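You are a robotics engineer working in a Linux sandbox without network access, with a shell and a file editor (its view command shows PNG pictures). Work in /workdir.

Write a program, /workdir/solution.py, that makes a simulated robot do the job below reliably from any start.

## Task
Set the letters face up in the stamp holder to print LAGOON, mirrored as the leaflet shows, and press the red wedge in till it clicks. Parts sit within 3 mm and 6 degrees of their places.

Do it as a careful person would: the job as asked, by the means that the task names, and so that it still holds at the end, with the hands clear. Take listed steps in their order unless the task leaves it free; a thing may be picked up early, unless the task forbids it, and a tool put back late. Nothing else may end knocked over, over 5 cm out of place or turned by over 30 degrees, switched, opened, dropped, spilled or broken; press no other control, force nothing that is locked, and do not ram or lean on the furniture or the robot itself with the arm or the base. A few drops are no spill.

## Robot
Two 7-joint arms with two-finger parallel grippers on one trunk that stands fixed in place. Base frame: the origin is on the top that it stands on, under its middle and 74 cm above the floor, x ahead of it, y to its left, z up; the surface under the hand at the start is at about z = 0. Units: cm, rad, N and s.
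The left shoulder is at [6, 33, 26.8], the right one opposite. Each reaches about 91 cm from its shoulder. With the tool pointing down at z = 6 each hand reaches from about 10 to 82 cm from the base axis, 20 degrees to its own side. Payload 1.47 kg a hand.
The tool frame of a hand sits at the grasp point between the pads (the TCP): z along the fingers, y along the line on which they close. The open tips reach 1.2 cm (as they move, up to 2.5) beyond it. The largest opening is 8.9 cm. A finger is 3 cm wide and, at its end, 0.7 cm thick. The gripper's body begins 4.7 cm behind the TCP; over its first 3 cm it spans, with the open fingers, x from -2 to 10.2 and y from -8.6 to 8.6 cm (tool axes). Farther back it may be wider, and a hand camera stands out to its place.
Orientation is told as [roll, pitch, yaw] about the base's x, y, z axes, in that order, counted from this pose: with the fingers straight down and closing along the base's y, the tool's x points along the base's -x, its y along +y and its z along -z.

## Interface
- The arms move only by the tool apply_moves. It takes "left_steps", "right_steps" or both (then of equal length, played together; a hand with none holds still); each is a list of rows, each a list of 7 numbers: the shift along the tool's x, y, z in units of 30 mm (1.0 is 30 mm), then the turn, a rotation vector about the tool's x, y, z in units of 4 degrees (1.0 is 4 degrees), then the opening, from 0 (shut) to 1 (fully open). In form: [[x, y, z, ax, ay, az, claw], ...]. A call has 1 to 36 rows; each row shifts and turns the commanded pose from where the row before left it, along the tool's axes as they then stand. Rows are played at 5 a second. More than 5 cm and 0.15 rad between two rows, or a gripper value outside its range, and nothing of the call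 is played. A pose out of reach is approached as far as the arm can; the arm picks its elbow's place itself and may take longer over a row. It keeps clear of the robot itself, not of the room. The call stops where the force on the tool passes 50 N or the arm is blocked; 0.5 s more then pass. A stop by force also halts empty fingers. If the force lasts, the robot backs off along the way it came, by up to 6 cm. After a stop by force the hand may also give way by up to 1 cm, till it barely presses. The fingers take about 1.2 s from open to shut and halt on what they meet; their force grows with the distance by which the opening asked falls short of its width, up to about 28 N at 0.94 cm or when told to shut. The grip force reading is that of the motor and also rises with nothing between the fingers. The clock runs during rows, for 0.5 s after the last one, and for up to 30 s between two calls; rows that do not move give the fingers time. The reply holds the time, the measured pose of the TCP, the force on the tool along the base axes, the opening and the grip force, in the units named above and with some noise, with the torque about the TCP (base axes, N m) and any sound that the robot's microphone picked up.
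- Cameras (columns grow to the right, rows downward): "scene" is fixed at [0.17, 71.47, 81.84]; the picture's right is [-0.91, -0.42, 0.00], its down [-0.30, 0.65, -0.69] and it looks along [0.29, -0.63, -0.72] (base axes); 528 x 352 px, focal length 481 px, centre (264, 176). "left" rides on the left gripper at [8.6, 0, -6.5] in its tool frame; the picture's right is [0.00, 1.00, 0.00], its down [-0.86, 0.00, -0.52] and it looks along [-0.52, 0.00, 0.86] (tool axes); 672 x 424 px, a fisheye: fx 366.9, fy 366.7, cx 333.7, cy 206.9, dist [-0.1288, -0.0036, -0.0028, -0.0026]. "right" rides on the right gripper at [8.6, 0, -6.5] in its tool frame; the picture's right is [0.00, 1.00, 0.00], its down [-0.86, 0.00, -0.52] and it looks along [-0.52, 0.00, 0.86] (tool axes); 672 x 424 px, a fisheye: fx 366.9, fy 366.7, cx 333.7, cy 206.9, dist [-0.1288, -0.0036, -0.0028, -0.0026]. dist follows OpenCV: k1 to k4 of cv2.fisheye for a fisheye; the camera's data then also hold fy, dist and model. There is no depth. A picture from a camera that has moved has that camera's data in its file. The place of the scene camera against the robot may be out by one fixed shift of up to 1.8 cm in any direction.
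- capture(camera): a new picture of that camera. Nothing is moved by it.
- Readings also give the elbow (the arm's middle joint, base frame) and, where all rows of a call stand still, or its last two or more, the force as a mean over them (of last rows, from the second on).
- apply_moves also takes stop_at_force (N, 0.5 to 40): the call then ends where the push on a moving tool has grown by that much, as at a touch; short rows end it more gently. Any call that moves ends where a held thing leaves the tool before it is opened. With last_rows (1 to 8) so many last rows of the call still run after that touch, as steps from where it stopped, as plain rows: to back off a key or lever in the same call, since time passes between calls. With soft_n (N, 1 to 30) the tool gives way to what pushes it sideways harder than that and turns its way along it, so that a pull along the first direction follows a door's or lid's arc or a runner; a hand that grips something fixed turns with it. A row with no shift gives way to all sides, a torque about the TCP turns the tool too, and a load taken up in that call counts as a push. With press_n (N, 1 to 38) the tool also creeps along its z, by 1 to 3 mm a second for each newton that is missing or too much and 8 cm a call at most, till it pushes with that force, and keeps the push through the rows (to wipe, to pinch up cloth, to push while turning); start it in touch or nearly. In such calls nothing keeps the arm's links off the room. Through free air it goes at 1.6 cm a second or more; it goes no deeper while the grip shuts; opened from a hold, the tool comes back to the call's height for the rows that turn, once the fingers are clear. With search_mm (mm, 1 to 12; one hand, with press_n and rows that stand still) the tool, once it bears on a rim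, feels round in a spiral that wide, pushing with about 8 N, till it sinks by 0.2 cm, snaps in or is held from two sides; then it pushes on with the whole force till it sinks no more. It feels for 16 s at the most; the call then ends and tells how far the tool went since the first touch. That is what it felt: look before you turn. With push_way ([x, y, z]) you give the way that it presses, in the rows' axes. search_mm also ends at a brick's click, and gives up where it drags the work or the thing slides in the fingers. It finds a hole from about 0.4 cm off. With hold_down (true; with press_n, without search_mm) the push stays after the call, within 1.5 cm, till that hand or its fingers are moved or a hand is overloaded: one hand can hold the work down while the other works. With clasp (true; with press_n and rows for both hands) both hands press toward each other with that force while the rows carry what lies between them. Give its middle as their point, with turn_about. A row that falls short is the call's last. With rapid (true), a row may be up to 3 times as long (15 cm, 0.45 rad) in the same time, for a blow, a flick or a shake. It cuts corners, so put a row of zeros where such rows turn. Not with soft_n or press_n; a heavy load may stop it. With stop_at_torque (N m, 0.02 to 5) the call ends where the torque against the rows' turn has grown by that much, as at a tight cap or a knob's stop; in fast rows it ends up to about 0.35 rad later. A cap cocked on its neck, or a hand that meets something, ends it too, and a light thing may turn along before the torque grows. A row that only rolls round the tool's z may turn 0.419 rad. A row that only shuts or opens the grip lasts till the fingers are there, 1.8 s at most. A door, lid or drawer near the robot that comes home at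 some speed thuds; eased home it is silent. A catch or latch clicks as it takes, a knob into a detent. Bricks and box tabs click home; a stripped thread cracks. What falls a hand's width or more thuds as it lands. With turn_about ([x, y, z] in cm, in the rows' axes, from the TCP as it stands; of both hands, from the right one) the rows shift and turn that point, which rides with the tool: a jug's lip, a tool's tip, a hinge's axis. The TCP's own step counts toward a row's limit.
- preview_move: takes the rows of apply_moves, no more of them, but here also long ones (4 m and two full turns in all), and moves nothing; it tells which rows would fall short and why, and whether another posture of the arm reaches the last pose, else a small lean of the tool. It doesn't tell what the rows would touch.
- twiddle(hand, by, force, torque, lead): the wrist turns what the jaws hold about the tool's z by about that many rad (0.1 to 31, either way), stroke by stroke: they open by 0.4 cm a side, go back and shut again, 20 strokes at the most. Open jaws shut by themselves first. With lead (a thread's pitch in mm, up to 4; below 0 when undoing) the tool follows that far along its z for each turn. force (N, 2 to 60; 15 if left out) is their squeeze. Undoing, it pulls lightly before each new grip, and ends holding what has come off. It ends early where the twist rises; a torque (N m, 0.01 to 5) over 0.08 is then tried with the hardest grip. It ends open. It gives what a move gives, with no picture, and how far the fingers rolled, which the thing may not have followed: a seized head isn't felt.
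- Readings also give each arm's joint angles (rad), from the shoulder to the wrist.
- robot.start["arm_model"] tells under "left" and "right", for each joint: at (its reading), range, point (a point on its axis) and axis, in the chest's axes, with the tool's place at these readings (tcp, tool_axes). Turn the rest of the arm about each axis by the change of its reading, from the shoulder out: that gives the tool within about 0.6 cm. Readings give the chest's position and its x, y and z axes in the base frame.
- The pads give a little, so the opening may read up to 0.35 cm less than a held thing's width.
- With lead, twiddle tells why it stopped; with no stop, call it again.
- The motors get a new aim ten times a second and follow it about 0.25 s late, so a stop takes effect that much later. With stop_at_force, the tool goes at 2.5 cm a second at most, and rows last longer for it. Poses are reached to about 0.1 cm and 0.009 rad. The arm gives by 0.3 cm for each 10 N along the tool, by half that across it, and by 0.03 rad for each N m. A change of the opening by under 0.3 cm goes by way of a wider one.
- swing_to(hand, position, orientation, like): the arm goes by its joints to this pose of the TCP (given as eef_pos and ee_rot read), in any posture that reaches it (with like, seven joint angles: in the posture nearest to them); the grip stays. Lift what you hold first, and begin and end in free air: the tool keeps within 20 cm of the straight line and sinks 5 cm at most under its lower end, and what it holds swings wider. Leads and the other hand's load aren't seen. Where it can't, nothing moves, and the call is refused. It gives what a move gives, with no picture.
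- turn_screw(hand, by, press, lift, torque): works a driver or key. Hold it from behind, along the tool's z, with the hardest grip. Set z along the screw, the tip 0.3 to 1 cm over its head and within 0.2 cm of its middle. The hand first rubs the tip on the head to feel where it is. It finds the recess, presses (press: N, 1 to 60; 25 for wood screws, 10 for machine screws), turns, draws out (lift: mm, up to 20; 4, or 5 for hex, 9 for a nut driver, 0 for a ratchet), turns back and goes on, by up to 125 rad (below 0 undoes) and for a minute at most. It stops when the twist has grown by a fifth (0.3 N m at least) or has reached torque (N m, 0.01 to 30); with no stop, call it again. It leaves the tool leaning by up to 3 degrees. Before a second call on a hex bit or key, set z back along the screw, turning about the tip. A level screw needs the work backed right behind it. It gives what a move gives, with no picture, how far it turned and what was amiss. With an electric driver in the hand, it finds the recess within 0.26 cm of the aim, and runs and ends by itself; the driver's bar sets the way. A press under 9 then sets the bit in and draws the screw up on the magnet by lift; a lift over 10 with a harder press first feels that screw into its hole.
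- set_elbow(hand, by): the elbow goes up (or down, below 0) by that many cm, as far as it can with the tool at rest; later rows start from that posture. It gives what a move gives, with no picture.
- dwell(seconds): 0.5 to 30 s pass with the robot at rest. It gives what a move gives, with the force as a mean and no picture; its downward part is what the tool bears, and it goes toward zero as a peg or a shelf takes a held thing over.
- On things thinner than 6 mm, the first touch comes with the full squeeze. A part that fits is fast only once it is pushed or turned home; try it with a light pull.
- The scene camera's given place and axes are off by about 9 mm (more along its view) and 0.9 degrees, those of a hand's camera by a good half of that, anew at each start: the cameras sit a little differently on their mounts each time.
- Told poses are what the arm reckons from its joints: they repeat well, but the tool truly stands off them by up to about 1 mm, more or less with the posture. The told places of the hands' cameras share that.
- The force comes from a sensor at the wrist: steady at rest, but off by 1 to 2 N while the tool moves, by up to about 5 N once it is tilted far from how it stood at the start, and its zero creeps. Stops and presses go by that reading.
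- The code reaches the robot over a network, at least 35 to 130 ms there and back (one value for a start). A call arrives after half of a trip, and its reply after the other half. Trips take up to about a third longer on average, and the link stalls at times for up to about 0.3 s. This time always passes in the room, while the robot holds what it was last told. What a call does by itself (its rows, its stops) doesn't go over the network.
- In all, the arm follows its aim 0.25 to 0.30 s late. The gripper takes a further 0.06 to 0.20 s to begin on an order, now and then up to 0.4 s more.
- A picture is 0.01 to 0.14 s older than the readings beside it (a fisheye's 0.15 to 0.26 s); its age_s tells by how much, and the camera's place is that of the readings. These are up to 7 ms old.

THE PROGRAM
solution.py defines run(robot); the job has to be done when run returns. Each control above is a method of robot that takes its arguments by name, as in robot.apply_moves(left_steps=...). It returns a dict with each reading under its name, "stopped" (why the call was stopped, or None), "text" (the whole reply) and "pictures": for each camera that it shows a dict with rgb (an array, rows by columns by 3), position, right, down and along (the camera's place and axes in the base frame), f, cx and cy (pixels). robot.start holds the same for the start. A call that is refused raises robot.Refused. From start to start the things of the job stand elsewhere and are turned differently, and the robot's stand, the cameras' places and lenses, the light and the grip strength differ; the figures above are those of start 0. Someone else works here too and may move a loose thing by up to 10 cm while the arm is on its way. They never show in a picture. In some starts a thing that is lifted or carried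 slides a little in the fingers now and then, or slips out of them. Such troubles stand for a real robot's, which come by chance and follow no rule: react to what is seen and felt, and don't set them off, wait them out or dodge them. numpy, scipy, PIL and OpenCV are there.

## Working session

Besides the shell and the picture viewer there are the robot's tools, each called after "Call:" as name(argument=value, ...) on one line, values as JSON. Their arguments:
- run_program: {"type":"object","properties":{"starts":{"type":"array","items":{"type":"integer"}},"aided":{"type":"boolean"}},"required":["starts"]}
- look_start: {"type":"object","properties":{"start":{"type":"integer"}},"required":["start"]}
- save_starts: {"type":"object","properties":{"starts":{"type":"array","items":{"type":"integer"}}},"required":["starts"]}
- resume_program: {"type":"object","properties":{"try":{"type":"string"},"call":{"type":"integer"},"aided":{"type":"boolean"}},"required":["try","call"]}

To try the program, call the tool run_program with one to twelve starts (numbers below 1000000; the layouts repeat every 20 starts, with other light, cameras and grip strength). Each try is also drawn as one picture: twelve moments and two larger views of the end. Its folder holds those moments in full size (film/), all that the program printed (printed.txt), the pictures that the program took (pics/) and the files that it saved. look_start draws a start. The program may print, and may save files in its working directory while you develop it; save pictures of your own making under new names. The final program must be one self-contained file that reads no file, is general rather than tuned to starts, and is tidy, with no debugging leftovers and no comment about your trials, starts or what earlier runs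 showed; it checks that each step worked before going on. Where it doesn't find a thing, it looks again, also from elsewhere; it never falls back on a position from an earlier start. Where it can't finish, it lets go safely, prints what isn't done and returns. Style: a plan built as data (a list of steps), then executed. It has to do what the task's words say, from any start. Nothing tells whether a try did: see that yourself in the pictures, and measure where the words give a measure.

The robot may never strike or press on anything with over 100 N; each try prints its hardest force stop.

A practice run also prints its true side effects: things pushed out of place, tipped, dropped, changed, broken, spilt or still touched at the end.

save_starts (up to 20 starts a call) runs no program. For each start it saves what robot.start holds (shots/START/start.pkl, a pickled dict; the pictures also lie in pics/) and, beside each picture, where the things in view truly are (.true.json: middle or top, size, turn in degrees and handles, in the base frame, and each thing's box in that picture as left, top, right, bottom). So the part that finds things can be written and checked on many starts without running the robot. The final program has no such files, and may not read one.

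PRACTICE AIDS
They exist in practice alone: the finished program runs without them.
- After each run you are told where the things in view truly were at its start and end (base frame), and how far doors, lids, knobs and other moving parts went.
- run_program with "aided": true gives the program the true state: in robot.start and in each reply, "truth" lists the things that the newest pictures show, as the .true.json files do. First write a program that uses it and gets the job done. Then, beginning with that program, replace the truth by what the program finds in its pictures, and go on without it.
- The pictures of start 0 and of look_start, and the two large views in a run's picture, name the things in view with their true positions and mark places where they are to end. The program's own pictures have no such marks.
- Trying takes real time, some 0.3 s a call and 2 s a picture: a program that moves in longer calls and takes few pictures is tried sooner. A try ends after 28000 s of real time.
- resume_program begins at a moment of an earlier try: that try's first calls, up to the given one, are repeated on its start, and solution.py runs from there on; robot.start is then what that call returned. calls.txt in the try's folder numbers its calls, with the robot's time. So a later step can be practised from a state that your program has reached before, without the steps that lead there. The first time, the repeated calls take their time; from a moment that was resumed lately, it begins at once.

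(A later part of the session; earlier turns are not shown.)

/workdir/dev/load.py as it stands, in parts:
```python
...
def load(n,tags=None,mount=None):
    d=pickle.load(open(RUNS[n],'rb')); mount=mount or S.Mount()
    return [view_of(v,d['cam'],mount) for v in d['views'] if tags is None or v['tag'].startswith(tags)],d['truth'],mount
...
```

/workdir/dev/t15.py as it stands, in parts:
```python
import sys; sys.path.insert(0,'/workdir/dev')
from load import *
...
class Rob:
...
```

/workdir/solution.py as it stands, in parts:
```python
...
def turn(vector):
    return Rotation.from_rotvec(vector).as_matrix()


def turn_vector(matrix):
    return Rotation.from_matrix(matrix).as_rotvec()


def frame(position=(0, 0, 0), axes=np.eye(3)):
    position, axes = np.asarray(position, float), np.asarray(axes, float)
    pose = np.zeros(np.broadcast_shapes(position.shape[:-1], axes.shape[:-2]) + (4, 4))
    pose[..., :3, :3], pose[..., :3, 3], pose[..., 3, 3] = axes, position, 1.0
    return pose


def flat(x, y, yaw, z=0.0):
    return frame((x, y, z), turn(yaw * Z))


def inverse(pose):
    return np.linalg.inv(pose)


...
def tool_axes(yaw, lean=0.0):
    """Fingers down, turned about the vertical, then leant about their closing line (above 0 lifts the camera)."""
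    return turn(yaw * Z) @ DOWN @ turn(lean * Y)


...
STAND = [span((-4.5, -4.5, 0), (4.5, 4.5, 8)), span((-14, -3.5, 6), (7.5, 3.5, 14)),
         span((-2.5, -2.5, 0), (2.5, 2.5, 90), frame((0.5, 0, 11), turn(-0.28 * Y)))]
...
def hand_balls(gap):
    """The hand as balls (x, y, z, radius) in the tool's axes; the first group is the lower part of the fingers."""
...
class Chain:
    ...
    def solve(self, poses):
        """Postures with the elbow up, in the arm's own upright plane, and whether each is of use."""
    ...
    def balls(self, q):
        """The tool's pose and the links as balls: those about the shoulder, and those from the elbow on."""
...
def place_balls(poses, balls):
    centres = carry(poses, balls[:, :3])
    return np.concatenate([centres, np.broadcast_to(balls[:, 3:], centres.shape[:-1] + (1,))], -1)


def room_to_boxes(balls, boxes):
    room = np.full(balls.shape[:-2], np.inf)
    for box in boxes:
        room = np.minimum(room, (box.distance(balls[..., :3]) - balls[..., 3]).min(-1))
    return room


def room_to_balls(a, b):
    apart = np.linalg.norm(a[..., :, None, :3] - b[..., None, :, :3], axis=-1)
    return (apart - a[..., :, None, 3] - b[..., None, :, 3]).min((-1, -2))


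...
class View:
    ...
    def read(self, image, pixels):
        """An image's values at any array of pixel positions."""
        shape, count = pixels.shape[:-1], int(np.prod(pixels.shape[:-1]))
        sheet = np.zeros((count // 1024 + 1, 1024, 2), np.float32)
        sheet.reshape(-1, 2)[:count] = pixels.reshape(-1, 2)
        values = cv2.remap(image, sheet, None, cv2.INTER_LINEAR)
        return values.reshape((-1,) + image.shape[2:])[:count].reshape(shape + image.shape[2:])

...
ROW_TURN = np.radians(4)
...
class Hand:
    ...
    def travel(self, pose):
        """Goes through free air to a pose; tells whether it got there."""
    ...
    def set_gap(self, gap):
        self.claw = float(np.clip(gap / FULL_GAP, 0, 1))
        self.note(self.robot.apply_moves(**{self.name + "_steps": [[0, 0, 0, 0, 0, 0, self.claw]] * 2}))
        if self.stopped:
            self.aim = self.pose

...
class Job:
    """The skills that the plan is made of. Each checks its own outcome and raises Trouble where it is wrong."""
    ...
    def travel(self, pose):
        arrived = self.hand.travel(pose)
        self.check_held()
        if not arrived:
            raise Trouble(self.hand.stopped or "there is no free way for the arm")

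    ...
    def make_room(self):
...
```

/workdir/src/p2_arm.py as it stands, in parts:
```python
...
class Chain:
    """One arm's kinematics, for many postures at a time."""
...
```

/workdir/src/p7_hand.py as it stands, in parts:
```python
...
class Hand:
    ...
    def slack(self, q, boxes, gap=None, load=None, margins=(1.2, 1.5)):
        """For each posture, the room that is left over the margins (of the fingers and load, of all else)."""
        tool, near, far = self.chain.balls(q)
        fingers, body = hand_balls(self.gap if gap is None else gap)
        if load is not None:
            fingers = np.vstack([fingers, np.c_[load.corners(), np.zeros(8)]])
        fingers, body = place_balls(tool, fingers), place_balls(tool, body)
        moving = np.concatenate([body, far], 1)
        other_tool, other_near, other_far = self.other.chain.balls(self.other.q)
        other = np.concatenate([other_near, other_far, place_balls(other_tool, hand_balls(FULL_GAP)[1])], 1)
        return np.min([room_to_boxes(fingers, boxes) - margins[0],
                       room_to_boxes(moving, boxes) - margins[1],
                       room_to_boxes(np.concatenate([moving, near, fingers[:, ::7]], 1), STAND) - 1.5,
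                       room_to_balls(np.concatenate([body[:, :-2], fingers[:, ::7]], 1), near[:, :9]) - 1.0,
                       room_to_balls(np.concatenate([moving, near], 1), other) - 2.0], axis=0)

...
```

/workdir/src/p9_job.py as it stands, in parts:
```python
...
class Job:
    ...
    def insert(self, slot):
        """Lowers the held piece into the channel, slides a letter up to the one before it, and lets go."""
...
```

```bash
cd /workdir; cat > dev/e6.py <<'E'
def run(robot):
    import pickle
    np.set_printoptions(precision=2,suppress=True,linewidth=200)
    job=Job(robot); job.make_room(); R,L=job.hand,job.spare
    B=job.bench; B.holder=flat(26.8,-2,-np.pi/2); B.leaflet=flat(42.4,0,np.radians(-92)); B.mapped=True
    print('left',L.q,L.pose[:3,3]); rng=np.random.default_rng(0); out=[]
    def prev(pose):
        step=inverse(R.aim)@pose
        return robot.preview_move(right_steps=[[*(step[:3,3]/3).tolist(),*(turn_vector(step[:3,:3])/ROW_TURN).tolist(),R.claw]])['text']
    R.set_gap(4.0)
    for home,lo,hi,n in (((24,12,14),(6,16,3),(20,32,9),25),((30,-33,12),(10,-44,2.5),(26,-22,10),70)):
      for yaw in (0,-45,-90,-135,-180,-225,-270,-315):
        if not R.travel(frame(home,tool_axes(np.radians(yaw)))): continue
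        k=0
        P=np.array([frame(rng.uniform(lo,hi),turn(np.r_[rng.uniform(-.7,.7,2),0])@tool_axes(np.radians(yaw+rng.uniform(-25,25)))) for _ in range(3000)]); Q,U=R.chain.solve(P)
        for pose,q,u in zip(P,Q[:,None],U):
            if not u or abs(q[0,6]-R.q[6])>2: continue
            tool,near,far=R.chain.balls(q); fi,body=(place_balls(tool,b) for b in hand_balls(R.gap)); ot,on,of=L.chain.balls(L.q)
            r=(room_to_boxes(np.concatenate([body,far,fi],1),STAND)[0],room_to_balls(np.concatenate([body,far,fi],1),np.concatenate([on,of],1))[0],room_to_balls(np.concatenate([body[:,:-2],fi],1),near[:,:9])[0])
            if r[0]<2 or min(r[1:])<0 or min(r[1:])>4.5: continue
            out.append((pose,q[0],L.q,r,prev(pose))); k+=1
            if k>=n: break
    pickle.dump(out,open('o.pkl','wb'))
E
cat src/p*.py dev/e6.py > solution.py
```

```text
(no output)
```

Call:
run_program(starts=[0], aided=true)

```text
start 0: the program ran to its end; ended at 127 s after 709 calls; force stops 0; side effects: none; picture: runs/015_start0/film.png
truly, at the start (base frame, cm): letter l block middle [38.5, -9.0, 2.4], turned -79.0 degrees; letter a block middle [34.9, -1.6, 2.4], turned -3.0 degrees; letter o block middle [37.9, -23.9, 2.4], turned 36.0 degrees; letter o block middle [27.7, 18.3, 2.4], turned 110.0 degrees; letter n block middle [32.1, -31.8, 2.4], turned 125.0 degrees; red locking wedge middle [36.0, 13.6, 2.3], turned -136.0 degrees; letter stamp leaflet middle [52.0, -0.2, 13.3], turned -92.0 degrees; stamp holder middle [26.8, -2.0, 2.6], turned -90.0 degrees; stamp project board middle [26.8, -2.0, 1.0], turned -90.0 degrees; letter e block middle [29.3, 24.0, 2.4], turned -90.0 degrees; letter m block middle [19.3, 15.5, 2.4],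 turned -90.0 degrees; letter c block middle [23.8, -27.0, 2.4], turned -90.0 degrees
truly, at the end (base frame, cm): letter l block middle [38.5, -9.0, 2.4], turned -79.0 degrees; letter a block middle [34.9, -1.6, 2.4], turned -3.0 degrees; letter g block middle [10.4, 21.2, 1.2], turned -146.0 degrees; letter o block middle [37.9, -23.9, 2.4], turned 36.0 degrees; letter o block middle [27.7, 18.3, 2.4], turned 110.0 degrees; letter n block middle [32.1, -31.8, 2.4], turned 125.0 degrees; red locking wedge middle [36.0, 13.6, 2.3], turned -136.0 degrees; letter c block middle [23.8, -27.0, 2.4], turned -90.0 degrees; stamp holder middle [26.8, -2.0, 2.6], turned -90.0 degrees; stamp project board middle [26.8, -2.0, 1.0], turned -90.0 degrees; letter stamp leaflet middle [52.0, -0.2, 13.3], turned -92.0 degrees
left [-1.72  0.18 -0.05  1.39  0.01  1.58  1.63] [-4.26 83.98 37.93]
```

```bash
cd /workdir; cat > dev/t16.py <<'E'
import sys; sys.path.insert(0,'/workdir/dev')
from t15 import *
import re
o=pickle.load(open(sorted(glob.glob('runs/*/o.pkl'))[-1],'rb')); print(len(o))
r=Rob(0); R=Chain(r.start,'right'); L=Chain(r.start,'left')
P=np.array([x[0] for x in o]); Q=np.array([x[1] for x in o]); txt=[x[4] for x in o]
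kind=np.array(['body' if "robot's body" in t else 'other' if 'other arm' in t else 'joint' if 'fall short' in t else 'ok' for t in txt])
tool,near,far=R.balls(Q); fi,body=(place_balls(tool,b) for b in hand_balls(4.0)); ot,on,of=L.balls(o[0][2])
groups=dict(fing=fi,links=body[:,:16],palm=body[:,16:19],motor=body[:,19:23],cam=body[:,23:31],wrist=body[:,31:33],wrist2=body[:,33:],far=far[:,3:])
for side,sel,base in (('own',P[:,1,3]<0,near),('left',P[:,1,3]>0,np.repeat(on,len(P),0))):
    print(side,Counter(kind[sel]))
    tg=dict(flange=base[:,5:6],col=base[:,:5],sh=base[:,6:9],up=base[:,9:])
    D={(g,t):room_to_balls(b,c) for g,b in groups.items() for t,c in tg.items()}
    th={k:d[sel&(kind=='ok')].min() for k,d in D.items()}
    print('  '.join('%s-%s %.1f'%(*k,v) for k,v in th.items() if v<8))
    bad=sel&((kind=='body')|(kind=='other'))
    expl={k:(D[k]<th[k])&bad for k in D}; print({k:int(v.sum()) for k,v in expl.items() if v.sum()},'unexplained',(bad&~np.any(list(expl.values()),0)).sum(),'of',bad.sum())
    for k in D:
        only=expl[k]&(np.sum(list(expl.values()),0)==1)
        if only.any(): print('   only',k,only.sum())
E
python3 dev/t16.py
```

```text
690
own Counter({np.str_('ok'): 254, np.str_('body'): 226, np.str_('joint'): 10})
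fing-flange 1.5  fing-col 2.3  links-flange 3.4  links-col 1.7  links-sh 6.5  palm-flange 6.3  palm-col 3.7  palm-sh 7.4  motor-flange 7.3  motor-col 3.8  motor-sh 5.9  cam-flange 4.7  cam-col 0.4  cam-sh 3.1  wrist-col 6.2  wrist-sh 6.4  far-col 5.5  far-sh 1.0  far-up 2.8
{('fing', 'flange'): 38, ('fing', 'col'): 143, ('fing', 'sh'): 4, ('links', 'flange'): 6, ('links', 'col'): 56, ('links', 'sh'): 4, ('links', 'up'): 1, ('palm', 'flange'): 4, ('palm', 'col'): 28, ('palm', 'sh'): 3, ('palm', 'up'): 3, ('motor', 'flange'): 2, ('motor', 'col'): 9, ('motor', 'sh'): 5, ('motor', 'up'): 2, ('cam', 'flange'): 1, ('cam', 'col'): 5, ('cam', 'sh'): 1, ('cam', 'up'): 3, ('wrist', 'flange'): 2, ('wrist', 'col'): 6, ('wrist', 'sh'): 3, ('wrist', 'up'): 6, ('wrist2', 'flange'): 2, ('wrist2', 'col'): 2, ('wrist2', 'sh'): 2, ('wrist2', 'up'): 2, ('far', 'flange'): 1, ('far', 'col'): 1} unexplained 67 of 226
   only ('fing', 'col') 67
   only ('links', 'col') 5
   only ('cam', 'col') 3
left Counter({np.str_('ok'): 106, np.str_('body'): 66, np.str_('other'): 28})
fing-flange 2.1  fing-col 3.0  links-flange 4.3  links-col 1.7  palm-flange 7.0  palm-col 3.1  motor-flange 7.8  motor-col 1.8  motor-sh 3.5  cam-flange 3.3  cam-col 1.2  cam-sh 4.1  wrist-col 1.6  wrist-sh 1.0  wrist-up 6.8  wrist2-col 2.6  wrist2-sh 0.5  wrist2-up 3.4  far-col 7.4  far-sh 3.8
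{('fing', 'flange'): 15, ('fing', 'col'): 40, ('fing', 'sh'): 6, ('fing', 'up'): 3, ('links', 'flange'): 11, ('links', 'col'): 32, ('links', 'sh'): 9, ('links', 'up'): 6, ('palm', 'flange'): 9, ('palm', 'col'): 26, ('palm', 'sh'): 9, ('palm', 'up'): 7, ('motor', 'flange'): 4, ('motor', 'col'): 16, ('motor', 'sh'): 11, ('motor', 'up'): 6, ('cam', 'col'): 18, ('cam', 'sh'): 3, ('cam', 'up'): 6, ('wrist', 'flange'): 4, ('wrist', 'col'): 5, ('wrist', 'sh'): 7, ('wrist', 'up'): 2, ('wrist2', 'sh'): 5, ('wrist2', 'up'): 2, ('far', 'flange'): 2, ('far', 'col'): 11, ('far', 'sh'): 17, ('far', 'up'): 18} unexplained 4 of 94
   only ('fing', 'col') 6
   only ('links', 'col') 1
   only ('palm', 'col') 1
   only ('cam', 'col') 10
   only ('wrist2', 'sh') 1
   only ('far', 'sh') 2
   only ('far', 'up') 2
```

```bash
cd /workdir; python3 - <<'E'
p='src/p7_hand.py'; s=open(p).read()
s=s.replace("near[:, :9]) - 1.0,","near[:, :9]) - 2.8,").replace("room_to_balls(np.concatenate([moving, near], 1), other) - 2.0]","room_to_balls(np.concatenate([moving, near, fingers[:, ::7]], 1), other) - 3.0]")
open(p,'w').write(s)
E
cat > dev/e8.py <<'E'
_mp=make_plan
def make_plan(job): 
    global _job; _job=job
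    return _mp(job)[:3]
_run2=run
def run(robot):
    _run2(robot); B=_job.bench
    pickle.dump(dict(holder=B.holder,leaflet=B.leaflet,loose=[(p.kind,p.pose,p.sure) for p in B.loose],unread=B.unread,lq=_job.spare.q),open('bench.pkl','wb'))
E
cat src/p*.py dev/spy.py dev/e8.py > solution.py
```

```text
(no output)
```

Call:
run_program(starts=[0,1,2,3,4,5,6,7,8,9], aided=true)

```text
start 0: the program ran to its end; ended at 98 s after 72 calls; force stops 0; side effects: none; picture: runs/016_start0/film.png
truly, at the start (base frame, cm): letter l block middle [38.5, -9.0, 2.4], turned -79.0 degrees; letter a block middle [34.9, -1.6, 2.4], turned -3.0 degrees; letter o block middle [37.9, -23.9, 2.4], turned 36.0 degrees; letter o block middle [27.7, 18.3, 2.4], turned 110.0 degrees; letter n block middle [32.1, -31.8, 2.4], turned 125.0 degrees; red locking wedge middle [36.0, 13.6, 2.3], turned -136.0 degrees; letter stamp leaflet middle [52.0, -0.2, 13.3], turned -92.0 degrees; stamp holder middle [26.8, -2.0, 2.6], turned -90.0 degrees; stamp project board middle [26.8, -2.0, 1.0], turned -90.0 degrees; letter e block middle [29.3, 24.0, 2.4], turned -90.0 degrees; letter m block middle [19.3, 15.5, 2.4], turned -90.0 degrees; letter c block middle [23.8, -27.0, 2.4], turned -90.0 degrees
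truly, at the end (base frame, cm): letter l block middle [38.5, -9.0, 2.4], turned -79.0 degrees; letter a block middle [34.9, -1.6, 2.4], turned -3.0 degrees; letter g block middle [10.4, 21.2, 1.2], turned -146.0 degrees; letter o block middle [37.9, -23.9, 2.4], turned 36.0 degrees; letter o block middle [27.7, 18.3, 2.4], turned 110.0 degrees; red locking wedge middle [36.0, 13.6, 2.3], turned -136.0 degrees; stamp holder middle [26.8, -2.0, 2.6], turned -90.0 degrees; stamp project board middle [26.8, -2.0, 1.0], turned -90.0 degrees; letter e block middle [29.3, 24.0, 2.4], turned -90.0 degrees; letter m block middle [19.3, 15.5, 2.4], turned -90.0 degrees; letter stamp leaflet middle [52.0, -0.2, 13.3], turned -92.0 degrees; letter c block middle [23.8, -27.0, 2.4], turned -90.0 degrees
Done: move the left hand aside
Done: find the holder
   [39] enter M [19.29 15.55  2.38] tilt0 yaw-89 at [19.1  15.66  1.9 ] sup 0.85
   [39] enter O [27.62 18.38  2.38] tilt0 yaw-68 at [27.61 18.37  1.9 ] sup 0.77
   [39] enter O [ 37.98 -23.81   2.38] tilt0 yaw-144 at [ 38.16 -23.93   1.9 ] sup 0.74
   [39] enter C [ 23.79 -26.86   2.38] tilt0 yaw-90 at [ 23.65 -26.86   1.9 ] sup 0.94
   [39] enter N [ 32.11 -31.74   2.38] tilt0 yaw-55 at [ 32.12 -31.9    1.9 ] sup 0.89
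   [39] enter L [38.48 -9.    2.38] tilt0 yaw-80 at [38.48 -8.93  1.9 ] sup 0.94
   [39] enter A [34.92 -1.56  2.38] tilt0 yaw-2 at [34.77 -1.66  1.9 ] sup 0.88
   [39] enter E [29.23 24.05  2.38] tilt0 yaw-90 at [29.14 24.12  1.9 ] sup 0.92
   [56] enter G [10.48 21.37  1.2 ] tilt90 yaw-135 at [10.12 21.21  1.9 ] sup 0.72
   [72] enter wedge [35.97 13.69  2.3 ] tilt0 yaw-136 at [35.84 13.58  1.9 ] sup 0.38
Done: find the pieces
LAGOON is set and the wedge has clicked.
cpu 14 calls 72 time 97

start 1: the program ran to its end; ended at 100 s after 72 calls; force stops 0; side effects: none; picture: runs/016_start1/film.png
truly, at the start (base frame, cm): letter l block middle [42.3, -10.9, 2.4], turned 127.0 degrees; letter a block middle [21.2, -21.1, 2.4], turned -149.0 degrees; letter g block middle [43.7, 8.0, 2.4], turned 123.0 degrees; letter o block middle [42.1, -18.3, 2.4], turned 89.0 degrees; letter o block middle [15.6, 22.6, 1.4], turned 71.0 degrees; letter n block middle [16.2, -3.0, 1.2], turned 29.0 degrees; red locking wedge middle [35.1, -20.3, 2.3], turned -146.0 degrees; letter stamp leaflet middle [58.6, 4.7, 13.3], turned -90.0 degrees; letter e block middle [34.3, 24.0, 2.4], turned -90.0 degrees; letter m block middle [24.3, 15.5, 2.4], turned -90.0 degrees; stamp holder middle [31.8, -2.0, 2.6], turned -90.0 degrees; stamp project board middle [31.8, -2.0, 1.0], turned -90.0 degrees; letter c block middle [28.8, -27.0, 2.4], turned -90.0 degrees
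truly, at the end (base frame, cm): letter l block middle [42.3, -10.9, 2.4], turned 127.0 degrees; letter a block middle [21.2, -21.1, 2.4], turned -149.0 degrees; letter g block middle [43.7, 8.0, 2.4], turned 123.0 degrees; letter o block middle [42.1, -18.3, 2.4], turned 89.0 degrees; letter o block middle [15.6, 22.6, 1.4], turned 71.0 degrees; letter n block middle [16.2, -3.0, 1.2], turned 29.0 degrees; red locking wedge middle [35.1, -20.3, 2.3], turned -146.0 degrees; letter c block middle [28.8, -27.0, 2.4], turned -90.0 degrees; stamp holder middle [31.8, -2.0, 2.6], turned -90.0 degrees; stamp project board middle [31.8, -2.0, 1.0], turned -90.0 degrees; letter stamp leaflet middle [58.6, 4.7, 13.3], turned -90.0 degrees; letter m block middle [24.3, 15.5, 2.4], turned -90.0 degrees
Done: move the left hand aside
Done: find the holder
   [38] enter O [ 42.27 -18.17   2.38] tilt0 yaw-90 at [ 42.6  -18.13   1.9 ] sup 0.83
   [38] enter M [24.51 15.74  2.38] tilt0 yaw-89 at [24.28 15.72  1.9 ] sup 0.90
   [38] enter C [ 28.98 -26.83   2.38] tilt0 yaw-90 at [ 29.05 -27.06   1.9 ] sup 0.94
   [38] enter A [ 21.35 -20.92   2.37] tilt0 yaw-150 at [ 21.33 -21.02   1.9 ] sup 0.92
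   [38] enter L [ 42.49 -10.79   2.38] tilt0 yaw126 at [ 42.64 -10.88   1.9 ] sup 0.90
   [38] enter G [43.98  8.29  2.38] tilt0 yaw122 at [43.74  8.11  1.9 ] sup 0.65
   [38] enter E [34.48 24.21  2.38] tilt0 yaw-90 at [34.58 24.16  1.9 ] sup 0.92
   [38] enter N [16.37 -2.76  1.17] tilt0 yaw-151 at [16.18 -2.99  1.9 ] sup 0.97
   [57] enter O [15.84 22.76  1.4 ] tilt90 yaw-110 at [15.32 22.77  1.9 ] sup 0.71
   [72] enter wedge [ 35.24 -20.16   2.31] tilt0 yaw34 at [ 35.34 -20.34   1.9 ] sup 0.89
Done: find the pieces
LAGOON is set and the wedge has clicked.
cpu 14 calls 72 time 99

start 2: the program ran to its end; ended at 94 s after 69 calls; force stops 0; side effects: none; picture: runs/016_start2/film.png
truly, at the start (base frame, cm): letter l block middle [37.7, -7.4, 2.4], turned -112.0 degrees; letter a block middle [38.1, -21.3, 2.4], turned -169.0 degrees; letter g block middle [19.4, -3.8, 2.4], turned 108.0 degrees; letter o block middle [38.3, -28.2, 2.4], turned -44.0 degrees; letter o block middle [44.5, -15.6, 2.4], turned 84.0 degrees; letter n block middle [38.5, -15.2, 2.4], turned -174.0 degrees; red locking wedge middle [23.5, -24.4, 2.3], turned 70.0 degrees; letter stamp leaflet middle [57.8, -17.0, 13.3], turned -90.0 degrees; letter e block middle [34.3, 9.0, 2.4], turned -90.0 degrees; stamp holder middle [31.8, -17.0, 2.6], turned -90.0 degrees; stamp project board middle [31.8, -17.0, 1.0], turned -90.0 degrees; letter m block middle [24.3, 0.5, 2.4], turned -90.0 degrees; letter c block middle [28.8, -42.0, 2.4], turned -90.0 degrees
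truly, at the end (base frame, cm): letter l block middle [37.7, -7.4, 2.4], turned -112.0 degrees; letter a block middle [38.1, -21.3, 2.4], turned -169.0 degrees; letter g block middle [19.4, -3.8, 2.4], turned 108.0 degrees; letter o block middle [38.3, -28.2, 2.4], turned -44.0 degrees; letter o block middle [44.5, -15.6, 2.4], turned 84.0 degrees; letter n block middle [38.5, -15.2, 2.4], turned -174.0 degrees; red locking wedge middle [23.5, -24.4, 2.3], turned 70.0 degrees; stamp holder middle [31.8, -17.0, 2.6], turned -90.0 degrees; stamp project board middle [31.8, -17.0, 1.0], turned -90.0 degrees; letter c block middle [28.8, -42.0, 2.4], turned -90.0 degrees; letter stamp leaflet middle [57.8, -17.0, 13.3], turned -90.0 degrees; letter m block middle [24.3, 0.5, 2.4], turned -90.0 degrees; letter e block middle [34.3, 9.0, 2.4], turned -90.0 degrees
Done: move the left hand aside
Done: find the holder
   [39] enter E [34.37  8.97  2.38] tilt0 yaw-91 at [33.99  8.01  1.9 ] sup 0.92
   [39] enter M [24.44  0.4   2.38] tilt0 yaw-89 at [24.28  0.2   1.9 ] sup 0.92
   [39] enter G [19.46 -3.85  2.38] tilt0 yaw106 at [19.8  -4.07  1.9 ] sup 0.91
   [39] enter C [ 28.85 -42.02   2.38] tilt0 yaw-90 at [ 29.02 -42.27   1.9 ] sup 0.96
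   [39] enter L [37.78 -7.43  2.38] tilt0 yaw-112 at [37.32 -7.22  1.9 ] sup 0.87
   [39] enter O [ 38.4  -28.2    2.38] tilt0 yaw-43 at [ 38.19 -27.72   1.9 ] sup 0.81
   [39] enter O [ 44.59 -15.57   2.37] tilt0 yaw-96 at [ 45.37 -15.68   1.9 ] sup 0.94
   [54] enter wedge [ 23.58 -24.43   2.3 ] tilt0 yaw-111 at [ 23.67 -24.55   1.9 ] sup 0.87
   [69] enter None at [ 31.18 -26.51   1.9 ] sup 0.29
   [69] enter E [34.37  8.97  2.38] tilt0 yaw-91 at [33.99  8.01  1.9 ] sup 0.92
   [69] enter N [ 38.57 -15.2    2.37] tilt0 yaw-174 at [ 38.62 -15.22   1.9 ] sup 0.95
   [69] enter A [ 38.21 -21.31   2.38] tilt0 yaw-168 at [ 38.15 -21.47   1.9 ] sup 0.90
   [69] enter O [ 38.3  -28.13   2.37] tilt0 yaw-47 at [ 37.7  -29.47   1.9 ] sup 0.86
Done: find the pieces
LAGOON is set and the wedge has clicked.
cpu 16 calls 69 time 94

start 3: the program ran to its end; ended at 102 s after 70 calls; force stops 0; side effects: none; picture: runs/016_start3/film.png
truly, at the start (base frame, cm): letter l block middle [28.0, -8.8, 2.4], turned 175.0 degrees; letter a block middle [20.9, -15.2, 2.4], turned -1.0 degrees; letter g block middle [19.1, 0.6, 2.4], turned -82.0 degrees; letter o block middle [42.7, -23.3, 2.4], turned 154.0 degrees; letter o block middle [46.8, -15.1, 1.6], turned -90.0 degrees; letter n block middle [19.8, -26.4, 2.4], turned 130.0 degrees; red locking wedge middle [43.6, 6.2, 2.3], turned -161.0 degrees; letter e block middle [34.3, 4.0, 2.4], turned -90.0 degrees; letter stamp leaflet middle [57.8, -22.0, 13.3], turned -90.0 degrees; stamp holder middle [31.8, -22.0, 2.6], turned -90.0 degrees; stamp project board middle [31.8, -22.0, 1.0], turned -90.0 degrees; letter m block middle [24.3, -4.5, 2.4], turned -90.0 degrees; letter c block middle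 [28.8, -47.0, 2.4], turned -90.0 degrees
truly, at the end (base frame, cm): letter l block middle [28.0, -8.8, 2.4], turned 175.0 degrees; letter a block middle [20.9, -15.2, 2.4], turned -1.0 degrees; letter g block middle [19.1, 0.6, 2.4], turned -82.0 degrees; letter o block middle [42.7, -23.3, 2.4], turned 154.0 degrees; letter o block middle [46.8, -15.1, 1.6], turned -90.0 degrees; letter n block middle [19.8, -26.4, 2.4], turned 130.0 degrees; red locking wedge middle [43.6, 6.2, 2.3], turned -161.0 degrees; letter e block middle [34.3, 4.0, 2.4], turned -90.0 degrees; letter m block middle [24.3, -4.5, 2.4], turned -90.0 degrees; stamp holder middle [31.8, -22.0, 2.6], turned -90.0 degrees; stamp project board middle [31.8, -22.0, 1.0], turned -90.0 degrees; letter stamp leaflet middle [57.8, -22.0, 13.3], turned -90.0 degrees
Done: move the left hand aside
Done: find the holder
   [38] enter M [24.26 -4.57  2.38] tilt0 yaw-90 at [24.11 -4.68  1.9 ] sup 0.95
   [38] enter O [ 42.64 -23.26   2.37] tilt0 yaw-26 at [ 42.94 -23.36   1.9 ] sup 0.89
   [38] enter A [ 20.75 -15.14   2.38] tilt0 yaw-3 at [ 20.65 -14.95   1.9 ] sup 0.78
   [38] enter C [ 28.65 -46.88   2.38] tilt0 yaw-90 at [ 28.79 -46.91   1.9 ] sup 0.97
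   [38] enter G [19.    0.6   2.37] tilt0 yaw-82 at [19.09  0.55  1.9 ] sup 0.93
   [38] enter L [27.94 -8.8   2.38] tilt0 yaw174 at [27.88 -8.92  1.9 ] sup 0.81
   [38] enter N [ 19.59 -26.42   2.38] tilt0 yaw-51 at [ 19.7  -26.45   1.9 ] sup 0.88
   [38] enter E [34.22  4.01  2.38] tilt0 yaw-91 at [34.07  3.86  1.9 ] sup 0.90
   [54] enter O [ 46.58 -14.99   1.69] tilt72 yaw91 at [ 46.65 -14.84   1.9 ] sup 0.75
   [70] enter wedge [43.5   6.25  2.31] tilt0 yaw20 at [43.56  6.4   1.9 ] sup 0.77
Done: find the pieces
LAGOON is set and the wedge has clicked.
cpu 14 calls 70 time 102

start 4: the program ran to its end; ended at 77 s after 55 calls; force stops 0; side effects: none; picture: runs/016_start4/film.png
truly, at the start (base frame, cm): letter l block middle [30.8, 15.7, 2.4], turned -80.0 degrees; letter a block middle [20.2, 4.2, 2.4], turned -80.0 degrees; letter g block middle [24.5, 21.3, 2.4], turned 104.0 degrees; letter o block middle [41.6, -30.6, 1.2], turned 89.0 degrees; letter o block middle [33.5, -0.3, 2.4], turned -48.0 degrees; letter n block middle [18.6, -8.9, 2.4], turned -173.0 degrees; red locking wedge middle [15.5, 4.9, 2.3], turned 25.0 degrees; letter stamp leaflet middle [51.8, -6.7, 13.3], turned -88.0 degrees; stamp holder middle [26.8, -7.0, 2.6], turned -90.0 degrees; stamp project board middle [26.8, -7.0, 1.0], turned -90.0 degrees; letter e block middle [29.3, 19.0, 2.4], turned -90.0 degrees; letter m block middle [19.3, 10.5, 2.4], turned -90.0 degrees; letter c block middle [23.8, -32.0, 2.4], turned -90.0 degrees
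truly, at the end (base frame, cm): letter l block middle [30.8, 15.7, 2.4], turned -80.0 degrees; letter a block middle [20.2, 4.2, 2.4], turned -80.0 degrees; letter g block middle [24.5, 21.3, 2.4], turned 104.0 degrees; letter o block middle [41.6, -30.6, 1.2], turned 89.0 degrees; letter o block middle [33.5, -0.3, 2.4], turned -48.0 degrees; letter n block middle [18.6, -8.9, 2.4], turned -173.0 degrees; red locking wedge middle [15.5, 4.9, 2.3], turned 25.0 degrees; letter m block middle [19.3, 10.5, 2.4], turned -90.0 degrees; stamp holder middle [26.8, -7.0, 2.6], turned -90.0 degrees; stamp project board middle [26.8, -7.0, 1.0], turned -90.0 degrees; letter e block middle [29.3, 19.0, 2.4], turned -90.0 degrees; letter stamp leaflet middle [51.8, -6.7, 13.3], turned -88.0 degrees; letter c block middle [23.8, -32.0, 2.4], turned -90.0 degrees
Done: move the left hand aside
Done: find the holder
   [38] enter M [19.34 10.47  2.38] tilt0 yaw-89 at [19.14 10.48  1.9 ] sup 0.88
   [38] enter A [20.29  4.24  2.37] tilt0 yaw-81 at [20.38  4.23  1.9 ] sup 0.98
   [38] enter G [24.5  21.28  2.38] tilt0 yaw105 at [24.4  21.22  1.9 ] sup 0.95
   [38] enter C [ 23.87 -32.05   2.38] tilt0 yaw-89 at [ 23.83 -32.03   1.9 ] sup 0.95
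   [38] enter O [ 41.75 -30.67   1.18] tilt0 yaw-90 at [ 41.84 -30.55   1.9 ] sup 0.92
   [38] enter N [18.65 -8.95  2.37] tilt0 yaw-173 at [18.61 -9.02  1.9 ] sup 0.94
   [38] enter L [30.83 15.64  2.38] tilt0 yaw-81 at [30.64 15.72  1.9 ] sup 0.90
   [38] enter O [33.56 -0.36  2.38] tilt0 yaw-48 at [33.37 -0.54  1.9 ] sup 0.83
   [38] enter E [29.33 18.94  2.38] tilt0 yaw-90 at [29.15 18.97  1.9 ] sup 0.96
   [55] enter wedge [15.56  4.82  2.3 ] tilt0 yaw25 at [15.13  4.99  1.9 ] sup 0.91
Done: find the pieces
LAGOON is set and the wedge has clicked.
cpu 10 calls 55 time 77

start 5: the program ran to its end; ended at 100 s after 71 calls; force stops 0; side effects: none; picture: runs/016_start5/film.png
truly, at the start (base frame, cm): letter l block middle [20.8, 16.8, 0.9], turned -96.0 degrees; letter a block middle [51.7, -39.3, 1.2], turned -102.0 degrees; letter g block middle [24.6, -17.9, 2.4], turned -178.0 degrees; letter o block middle [37.1, -28.8, 2.4], turned 50.0 degrees; letter o block middle [46.3, -9.5, 2.4], turned 85.0 degrees; letter n block middle [47.4, -31.4, 2.4], turned -44.0 degrees; red locking wedge middle [46.9, -0.5, 2.3], turned -2.0 degrees; stamp holder middle [36.8, -12.0, 2.6], turned -90.0 degrees; stamp project board middle [36.8, -12.0, 1.0], turned -90.0 degrees; letter stamp leaflet middle [62.6, -13.3, 13.3], turned -88.0 degrees; letter e block middle [39.3, 14.0, 2.4], turned -90.0 degrees; letter m block middle [29.3, 5.5, 2.4], turned -90.0 degrees; letter c block middle [33.8, -37.0, 2.4], turned -90.0 degrees
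truly, at the end (base frame, cm): letter l block middle [20.8, 16.8, 0.9], turned -96.0 degrees; letter a block middle [51.7, -39.3, 1.2], turned -102.0 degrees; letter g block middle [24.6, -17.9, 2.4], turned -178.0 degrees; letter o block middle [37.1, -28.8, 2.4], turned 50.0 degrees; letter o block middle [46.3, -9.5, 2.4], turned 85.0 degrees; letter n block middle [47.4, -31.4, 2.4], turned -44.0 degrees; red locking wedge middle [46.9, -0.5, 2.3], turned -2.0 degrees; stamp holder middle [36.8, -12.0, 2.6], turned -90.0 degrees; stamp project board middle [36.8, -12.0, 1.0], turned -90.0 degrees; letter m block middle [29.3, 5.5, 2.4], turned -90.0 degrees; letter e block middle [39.3, 14.0, 2.4], turned -90.0 degrees; letter stamp leaflet middle [62.6, -13.3, 13.3], turned -88.0 degrees; letter c block middle [33.8, -37.0, 2.4], turned -90.0 degrees
Done: move the left hand aside
Done: find the holder
   [39] enter O [ 36.96 -28.75   2.38] tilt0 yaw-130 at [ 37.03 -28.97   1.9 ] sup 0.80
   [39] enter M [29.09  5.49  2.38] tilt0 yaw-90 at [29.05  5.47  1.9 ] sup 0.90
   [39] enter O [46.17 -9.43  2.37] tilt0 yaw-96 at [46.15 -9.41  1.9 ] sup 0.92
   [39] enter C [ 33.66 -37.02   2.38] tilt0 yaw-90 at [ 33.58 -37.     1.9 ] sup 0.79
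   [39] enter N [ 47.28 -31.32   2.38] tilt0 yaw-44 at [ 47.29 -31.41   1.9 ] sup 0.74
   [39] enter A [ 51.6  -39.2    1.18] tilt0 yaw-102 at [ 51.6  -39.38   1.9 ] sup 0.96
   [39] enter G [ 24.48 -17.95   2.37] tilt0 yaw-178 at [ 24.46 -18.06   1.9 ] sup 0.93
   [39] enter E [39.15 14.01  2.38] tilt0 yaw-90 at [39.   14.04  1.9 ] sup 0.93
   [54] enter L [20.72 16.78  0.9 ] tilt90 yaw-179 at [20.48 16.92  1.9 ] sup 0.73
   [71] enter wedge [46.75 -0.48  2.3 ] tilt0 yaw-2 at [46.84 -0.41  1.9 ] sup 0.85
Done: find the pieces
LAGOON is set and the wedge has clicked.
cpu 13 calls 71 time 100

start 6: the program ran to its end; ended at 337 s after 203 calls; force stops 0; side effects: none; picture: runs/016_start6/film.png
truly, at the start (base frame, cm): letter l block middle [25.4, -3.4, 2.4], turned -160.0 degrees; letter a block middle [32.3, -45.7, 1.1], turned -1.0 degrees; letter g block middle [22.6, -19.1, 2.4], turned 6.0 degrees; letter o block middle [17.1, -31.1, 1.7], turned 76.0 degrees; letter o block middle [29.6, 2.7, 2.4], turned -37.0 degrees; letter n block middle [31.3, -27.7, 2.4], turned -170.0 degrees; red locking wedge middle [38.0, -18.2, 2.3], turned 89.0 degrees; letter stamp leaflet middle [56.4, -7.6, 13.3], turned -90.0 degrees; letter e block middle [34.3, 14.0, 2.4], turned -90.0 degrees; stamp holder middle [31.8, -12.0, 2.6], turned -90.0 degrees; stamp project board middle [31.8, -12.0, 1.0], turned -90.0 degrees; letter m block middle [24.3, 5.5, 2.4], turned -90.0 degrees; letter c block middle [28.8, -37.0, 2.4], turned -90.0 degrees
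truly, at the end (base frame, cm): letter l block middle [25.4, -3.4, 2.4], turned -160.0 degrees; letter a block middle [32.3, -45.7, 1.1], turned -1.0 degrees; letter g block middle [22.6, -19.1, 2.4], turned 6.0 degrees; letter o block middle [17.1, -31.1, 1.7], turned 76.0 degrees; letter o block middle [29.6, 2.7, 2.4], turned -37.0 degrees; letter n block middle [31.3, -27.7, 2.4], turned -170.0 degrees; red locking wedge middle [38.0, -18.2, 2.3], turned 89.0 degrees; stamp holder middle [31.8, -12.0, 2.6], turned -90.0 degrees; stamp project board middle [31.8, -12.0, 1.0], turned -90.0 degrees; letter stamp leaflet middle [56.4, -7.6, 13.3], turned -90.0 degrees; letter m block middle [24.3, 5.5, 2.4], turned -90.0 degrees; letter c block middle [28.8, -37.0, 2.4], turned -90.0 degrees; letter e block middle [34.3, 14.0, 2.4], turned -90.0 degrees
   [39] enter N [ 31.44 -27.64   2.38] tilt0 yaw-171 at [ 31.43 -27.71   1.9 ] sup 0.80
   [39] enter C [ 16.41 -30.75   1.17] tilt0 yaw164 at [ 17.19 -30.99   1.9 ] sup 0.50
   [39] enter C [ 28.94 -36.99   2.38] tilt0 yaw-90 at [ 28.95 -36.97   1.9 ] sup 0.98
   [39] enter L [25.52 -3.42  2.38] tilt0 yaw-161 at [25.39 -3.22  1.9 ] sup 0.91
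   [39] enter E [34.43 14.    2.38] tilt0 yaw-90 at [34.37 14.04  1.9 ] sup 0.97
   [54] enter A [ 32.5  -45.59   1.06] tilt90 yaw-96 at [ 32.46 -45.71   1.9 ] sup 0.74
   [69] enter wedge [ 38.12 -18.13   2.31] tilt0 yaw89 at [ 38.17 -18.2    1.9 ] sup 0.85
   [69] REFUSED swing_to it found no way there; nothing moved {'hand': array('right', dtype='<U5'), 'position': array([ 17.95, -26.97,   7.94]), 'orientation': array([-0.  ,  0.52,  1.57]), 'like': array([ 0.95, -0.64,  0.  ,  3.06, -0.32,  1.18,  2.72])}
   [72] enter C [ 16.57 -31.04   1.17] tilt0 yaw165 at [ 17.94 -31.49   1.9 ] sup 0.58
   [87] enter O? [ 32.11 -18.16   3.48] tilt158 yaw89 at None sup 0.46
Trouble at 'find the pieces': not in sight: O
   [111] enter C [ 28.97 -36.94   2.38] tilt0 yaw-90 at [ 28.95 -36.97   1.9 ] sup 0.92
   [111] enter O [29.74  2.72  2.38] tilt0 yaw-36 at [29.63  2.78  1.9 ] sup 0.88
   [111] enter M [24.47  5.51  2.37] tilt0 yaw-90 at [24.38  5.52  1.9 ] sup 0.98
   [111] enter N [ 31.45 -27.67   2.38] tilt0 yaw-171 at [ 31.43 -27.71   1.9 ] sup 0.84
   [111] enter G [ 22.75 -19.04   2.37] tilt0 yaw6 at [ 22.67 -18.98   1.9 ] sup 0.95
   [111] enter E [34.45 13.99  2.38] tilt0 yaw-90 at [34.37 14.04  1.9 ] sup 0.85
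   [111] enter L [25.57 -3.43  2.37] tilt0 yaw-160 at [25.39 -3.47  1.9 ] sup 0.93
   [127] enter A [ 32.51 -45.59   1.06] tilt90 yaw-136 at [ 32.71 -45.71   1.9 ] sup 0.73
   [142] enter wedge [ 38.11 -18.14   2.31] tilt0 yaw89 at [ 38.17 -18.2    1.9 ] sup 0.87
   [145] enter G [ 16.66 -31.04   1.17] tilt0 yaw164 at [ 16.94 -31.49   1.9 ] sup 0.61
   [149] REFUSED swing_to it found no way there; nothing moved {'hand': array('right', dtype='<U5'), 'position': array([ 14.84, -42.34,   7.62]), 'orientation': array([ 0.  ,  0.79, -1.83]), 'like': array([-1.38, -0.26,  0.  ,  2.89,  0.33,  1.26, -2.92])}
   [161] enter None at [ 17.69 -31.74   1.9 ] sup 0.48
   [170] enter None at [ 1.85 24.74  1.9 ] sup 0.19
   [186] enter None at [ 32.96 -46.46   1.9 ] sup 0.19
   [201] enter O? [32.16 -5.85  3.94] tilt133 yaw0 at None sup 0.48
Done: find the pieces
LAGOON is set and the wedge has clicked.
cpu 92 calls 201 time 336

start 7: the program ran to its end; ended at 97 s after 70 calls; force stops 0; side effects: none; picture: runs/016_start7/film.png
truly, at the start (base frame, cm): letter l block middle [33.6, 0.4, 2.4], turned -54.0 degrees; letter a block middle [29.4, -31.9, 2.4], turned -120.0 degrees; letter g block middle [37.1, 22.3, 1.4], turned -22.0 degrees; letter o block middle [48.2, -22.7, 2.4], turned -175.0 degrees; letter o block middle [45.3, 13.2, 2.4], turned -121.0 degrees; letter n block middle [29.6, -26.1, 2.4], turned -49.0 degrees; red locking wedge middle [52.3, -16.7, 0.7], turned 175.0 degrees; stamp holder middle [36.8, -12.0, 2.6], turned -90.0 degrees; letter e block middle [39.3, 14.0, 2.4], turned -90.0 degrees; letter stamp leaflet middle [63.5, -8.8, 13.3], turned -90.0 degrees; stamp project board middle [36.8, -12.0, 1.0], turned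 -90.0 degrees; letter m block middle [29.3, 5.5, 2.4], turned -90.0 degrees; letter c block middle [33.8, -37.0, 2.4], turned -90.0 degrees
truly, at the end (base frame, cm): letter l block middle [33.6, 0.4, 2.4], turned -54.0 degrees; letter a block middle [29.4, -31.9, 2.4], turned -120.0 degrees; letter g block middle [37.1, 22.3, 1.4], turned -22.0 degrees; letter o block middle [48.2, -22.7, 2.4], turned -175.0 degrees; letter o block middle [45.3, 13.2, 2.4], turned -121.0 degrees; letter n block middle [29.6, -26.1, 2.4], turned -49.0 degrees; red locking wedge middle [52.3, -16.7, 0.7], turned 175.0 degrees; letter e block middle [39.3, 14.0, 2.4], turned -90.0 degrees; letter m block middle [29.3, 5.5, 2.4], turned -90.0 degrees; stamp holder middle [36.8, -12.0, 2.6], turned -90.0 degrees; stamp project board middle [36.8, -12.0, 1.0], turned -90.0 degrees; letter stamp leaflet middle [63.5, -8.8, 13.3], turned -90.0 degrees
Done: move the left hand aside
Done: find the holder
   [39] enter O [ 48.27 -22.88   2.38] tilt0 yaw-175 at [ 48.32 -22.9    1.9 ] sup 0.85
   [39] enter M [29.31  5.31  2.38] tilt0 yaw-90 at [29.28  5.07  1.9 ] sup 0.89
   [39] enter A [ 29.4  -32.06   2.38] tilt0 yaw-120 at [ 29.34 -32.18   1.9 ] sup 0.87
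   [39] enter N [ 29.63 -26.27   2.38] tilt0 yaw-51 at [ 29.58 -26.43   1.9 ] sup 0.76
   [39] enter O [45.38 13.01  2.38] tilt0 yaw-120 at [45.51 12.84  1.9 ] sup 0.85
   [39] enter C [ 33.82 -37.18   2.38] tilt0 yaw-90 at [ 33.84 -37.18   1.9 ] sup 0.87
   [39] enter L [33.59  0.28  2.38] tilt0 yaw-54 at [33.53  0.07  1.9 ] sup 0.91
   [39] enter E [39.35 13.78  2.38] tilt0 yaw-90 at [39.26 13.58  1.9 ] sup 0.92
   [55] enter wedge [ 52.35 -16.88   0.7 ] tilt90 yaw74 at [ 52.31 -16.9    1.9 ] sup 0.62
   [70] enter G [37.09 22.    1.4 ] tilt90 yaw-22 at [37.25 22.08  1.9 ] sup 0.72
Done: find the pieces
LAGOON is set and the wedge has clicked.
cpu 13 calls 70 time 97

start 8: the program ran to its end; ended at 332 s after 220 calls; force stops 0; side effects: none; picture: runs/016_start8/film.png
truly, at the start (base frame, cm): letter l block middle [41.3, 6.2, 2.4], turned -56.0 degrees; letter a block middle [39.1, -21.4, 2.4], turned -113.0 degrees; letter g block middle [15.2, 12.2, 1.4], turned 72.0 degrees; letter o block middle [40.5, -39.4, 2.4], turned 60.0 degrees; letter o block middle [46.7, -5.0, 1.4], turned -80.0 degrees; letter n block middle [43.1, -14.6, 2.4], turned -20.0 degrees; red locking wedge middle [38.5, -45.7, 1.1], turned -22.0 degrees; letter stamp leaflet middle [57.8, -12.0, 13.3], turned -90.0 degrees; letter e block middle [34.3, 14.0, 2.4], turned -90.0 degrees; letter m block middle [24.3, 5.5, 2.4], turned -90.0 degrees; stamp holder middle [31.8, -12.0, 2.6], turned -90.0 degrees; stamp project board middle [31.8, -12.0, 1.0], turned -90.0 degrees; letter c block middle [28.8, -37.0, 2.4], turned -90.0 degrees
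truly, at the end (base frame, cm): letter l block middle [41.3, 6.2, 2.4], turned -56.0 degrees; letter a block middle [39.1, -21.4, 2.4], turned -113.0 degrees; letter g block middle [15.2, 12.2, 1.4], turned 72.0 degrees; letter o block middle [40.5, -39.4, 2.4], turned 60.0 degrees; letter o block middle [46.7, -5.0, 1.4], turned -80.0 degrees; letter n block middle [43.1, -14.6, 2.4], turned -20.0 degrees; red locking wedge middle [38.5, -45.7, 1.1], turned -22.0 degrees; letter m block middle [24.3, 5.5, 2.4], turned -90.0 degrees; letter e block middle [34.3, 14.0, 2.4], turned -90.0 degrees; stamp holder middle [31.8, -12.0, 2.6], turned -90.0 degrees; stamp project board middle [31.8, -12.0, 1.0], turned -90.0 degrees
Done: move the left hand aside
Done: find the holder
   [38] enter O [ 40.32 -39.48   2.38] tilt0 yaw-120 at [ 40.41 -39.6    1.9 ] sup 0.84
   [38] enter M [24.05  5.36  2.38] tilt0 yaw-90 at [24.04  5.29  1.9 ] sup 0.99
   [38] enter N [ 42.94 -14.76   2.38] tilt0 yaw-20 at [ 43.12 -14.87   1.9 ] sup 0.93
   [38] enter C [ 28.6  -36.99   2.38] tilt0 yaw-90 at [ 28.68 -37.25   1.9 ] sup 0.89
   [38] enter A [ 38.87 -21.55   2.38] tilt0 yaw-113 at [ 38.81 -21.59   1.9 ] sup 0.67
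   [38] enter L [41.09  6.04  2.37] tilt0 yaw-57 at [41.04  5.9   1.9 ] sup 0.99
   [38] enter E [34.14 13.87  2.38] tilt0 yaw-89 at [34.11 13.7   1.9 ] sup 0.87
   [55] enter G? [46.42 -5.09  1.5 ] tilt179 yaw-172 at [46.95 -5.15  1.9 ] sup 0.38
   [71] enter wedge [ 38.35 -45.69   1.1 ] tilt0 yaw157 at [ 38.36 -45.83   1.9 ] sup 0.33
   [87] enter G [15.13 12.17  1.4 ] tilt90 yaw71 at [14.59 12.12  1.9 ] sup 0.71
   [104] enter None at [46.94 -6.65  1.9 ] sup 0.45
   [119] enter None at [ 38.12 -44.08   1.9 ] sup 0.31
   [134] enter None at None sup 0.32
Trouble at 'find the pieces': not in sight: O
   [158] enter C [ 28.48 -37.03   2.38] tilt0 yaw-88 at [ 28.68 -37.     1.9 ] sup 0.63
   [158] enter O [ 40.34 -39.3    2.38] tilt0 yaw-119 at [ 40.41 -39.6    1.9 ] sup 0.70
   [158] enter N [ 42.89 -14.74   2.38] tilt0 yaw-20 at [ 43.12 -14.87   1.9 ] sup 0.63
   [158] enter M [24.23  5.41  2.37] tilt0 yaw-90 at [24.29  5.54  1.9 ] sup 0.97
   [158] enter A [ 38.85 -21.37   2.38] tilt0 yaw-113 at [ 38.81 -21.59   1.9 ] sup 0.59
   [158] enter E [34.16 13.78  2.38] tilt0 yaw-90 at [34.11 13.7   1.9 ] sup 0.74
   [158] enter L [41.15  6.14  2.37] tilt0 yaw-58 at [41.29  5.64  1.9 ] sup 0.64
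   [174] enter O? [46.51 -5.08  1.4 ] tilt90 yaw-81 at [46.45 -5.65  1.9 ] sup 0.71
   [190] enter wedge [ 38.35 -45.71   1.1 ] tilt0 yaw-23 at [ 38.36 -45.83   1.9 ] sup 0.34
   [205] enter None at [ 27.86 -15.99   1.9 ] sup 0.12
   [220] enter G [15.14 12.18  1.4 ] tilt90 yaw71 at [14.84 11.87  1.9 ] sup 0.73
Done: find the pieces
LAGOON is set and the wedge has clicked.
cpu 70 calls 220 time 332

start 9: the program ran to its end; ended at 194 s after 132 calls; force stops 0; side effects: none; picture: runs/016_start9/film.png
truly, at the start (base frame, cm): letter l block middle [22.4, 25.9, 1.2], turned -10.0 degrees; letter a block middle [25.3, -27.5, 2.4], turned 46.0 degrees; letter g block middle [19.1, 0.4, 2.4], turned 125.0 degrees; letter o block middle [34.5, -40.7, 1.4], turned -167.0 degrees; letter o block middle [30.5, 27.3, 1.4], turned 166.0 degrees; letter n block middle [38.2, -22.3, 2.4], turned 161.0 degrees; red locking wedge middle [10.7, -21.7, 1.4], turned -97.0 degrees; letter stamp leaflet middle [52.1, -7.4, 13.3], turned -88.0 degrees; stamp holder middle [26.8, -7.0, 2.6], turned -90.0 degrees; stamp project board middle [26.8, -7.0, 1.0], turned -90.0 degrees; letter e block middle [29.3, 19.0, 2.4], turned -90.0 degrees; letter c block middle [23.8, -32.0, 2.4], turned -90.0 degrees; letter m block middle [19.3, 10.5, 2.4], turned -90.0 degrees
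truly, at the end (base frame, cm): letter l block middle [22.4, 25.9, 1.2], turned -10.0 degrees; letter a block middle [25.3, -27.5, 2.4], turned 46.0 degrees; letter g block middle [19.1, 0.4, 2.4], turned 125.0 degrees; letter o block middle [34.5, -40.7, 1.4], turned -167.0 degrees; letter o block middle [36.6, 31.7, 1.4], turned 167.0 degrees; letter n block middle [38.2, -22.3, 2.4], turned 161.0 degrees; red locking wedge middle [10.7, -21.7, 1.4], turned -97.0 degrees; stamp holder middle [26.8, -7.0, 2.6], turned -90.0 degrees; stamp project board middle [26.8, -7.0, 1.0], turned -90.0 degrees; letter stamp leaflet middle [52.1, -7.4, 13.3], turned -88.0 degrees; letter m block middle [19.3, 10.5, 2.4], turned -90.0 degrees; letter c block middle [23.8, -32.0, 2.4], turned -90.0 degrees; letter e block middle [29.3, 19.0, 2.4], turned -90.0 degrees
Done: move the left hand aside
Done: find the holder
   [37] enter M [19.28 10.41  2.38] tilt0 yaw-90 at [19.21 10.39  1.9 ] sup 0.92
   [37] enter G [19.09  0.3   2.38] tilt0 yaw125 at [19.    0.39  1.9 ] sup 0.87
   [37] enter A [ 25.31 -27.64   2.38] tilt0 yaw46 at [ 25.12 -27.83   1.9 ] sup 0.90
   [37] enter C [ 23.79 -32.14   2.38] tilt0 yaw-90 at [ 23.64 -32.09   1.9 ] sup 0.95
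   [37] enter L [22.37 25.86  1.18] tilt0 yaw-10 at [22.39 25.65  1.9 ] sup 0.94
   [37] enter E [29.31 18.93  2.38] tilt0 yaw-90 at [29.17 18.93  1.9 ] sup 0.92
   [40] enter N [ 38.2  -22.38   2.37] tilt0 yaw-20 at [ 38.35 -22.53   1.9 ] sup 0.72
   [55] enter None at [30.38 27.44  1.9 ] sup 0.17
   [71] enter O [ 34.46 -40.82   1.4 ] tilt90 yaw13 at [ 34.68 -41.29   1.9 ] sup 0.76
   [71] REFUSED swing_to it found no way there; nothing moved {'hand': array('right', dtype='<U5'), 'position': array([ 14.94, -23.24,   7.85]), 'orientation': array([ 0.  ,  0.52, -0.26]), 'like': array([ 0.35, -0.63,  0.  ,  3.06,  0.32,  1.17, -2.72])}
   [86] enter wedge [ 10.63 -21.78   1.4 ] tilt90 yaw83 at [ 10.35 -22.15   1.9 ] sup 0.66
   [102] enter None at [30.38 27.44  1.9 ] sup 0.16
   [116] enter None at [ 10.85 -22.65   1.9 ] sup 0.34
   [131] enter O? [27.05 -0.96  4.  ] tilt133 yaw1 at None sup 0.47
Done: find the pieces
LAGOON is set and the wedge has clicked.
cpu 54 calls 131 time 194
```

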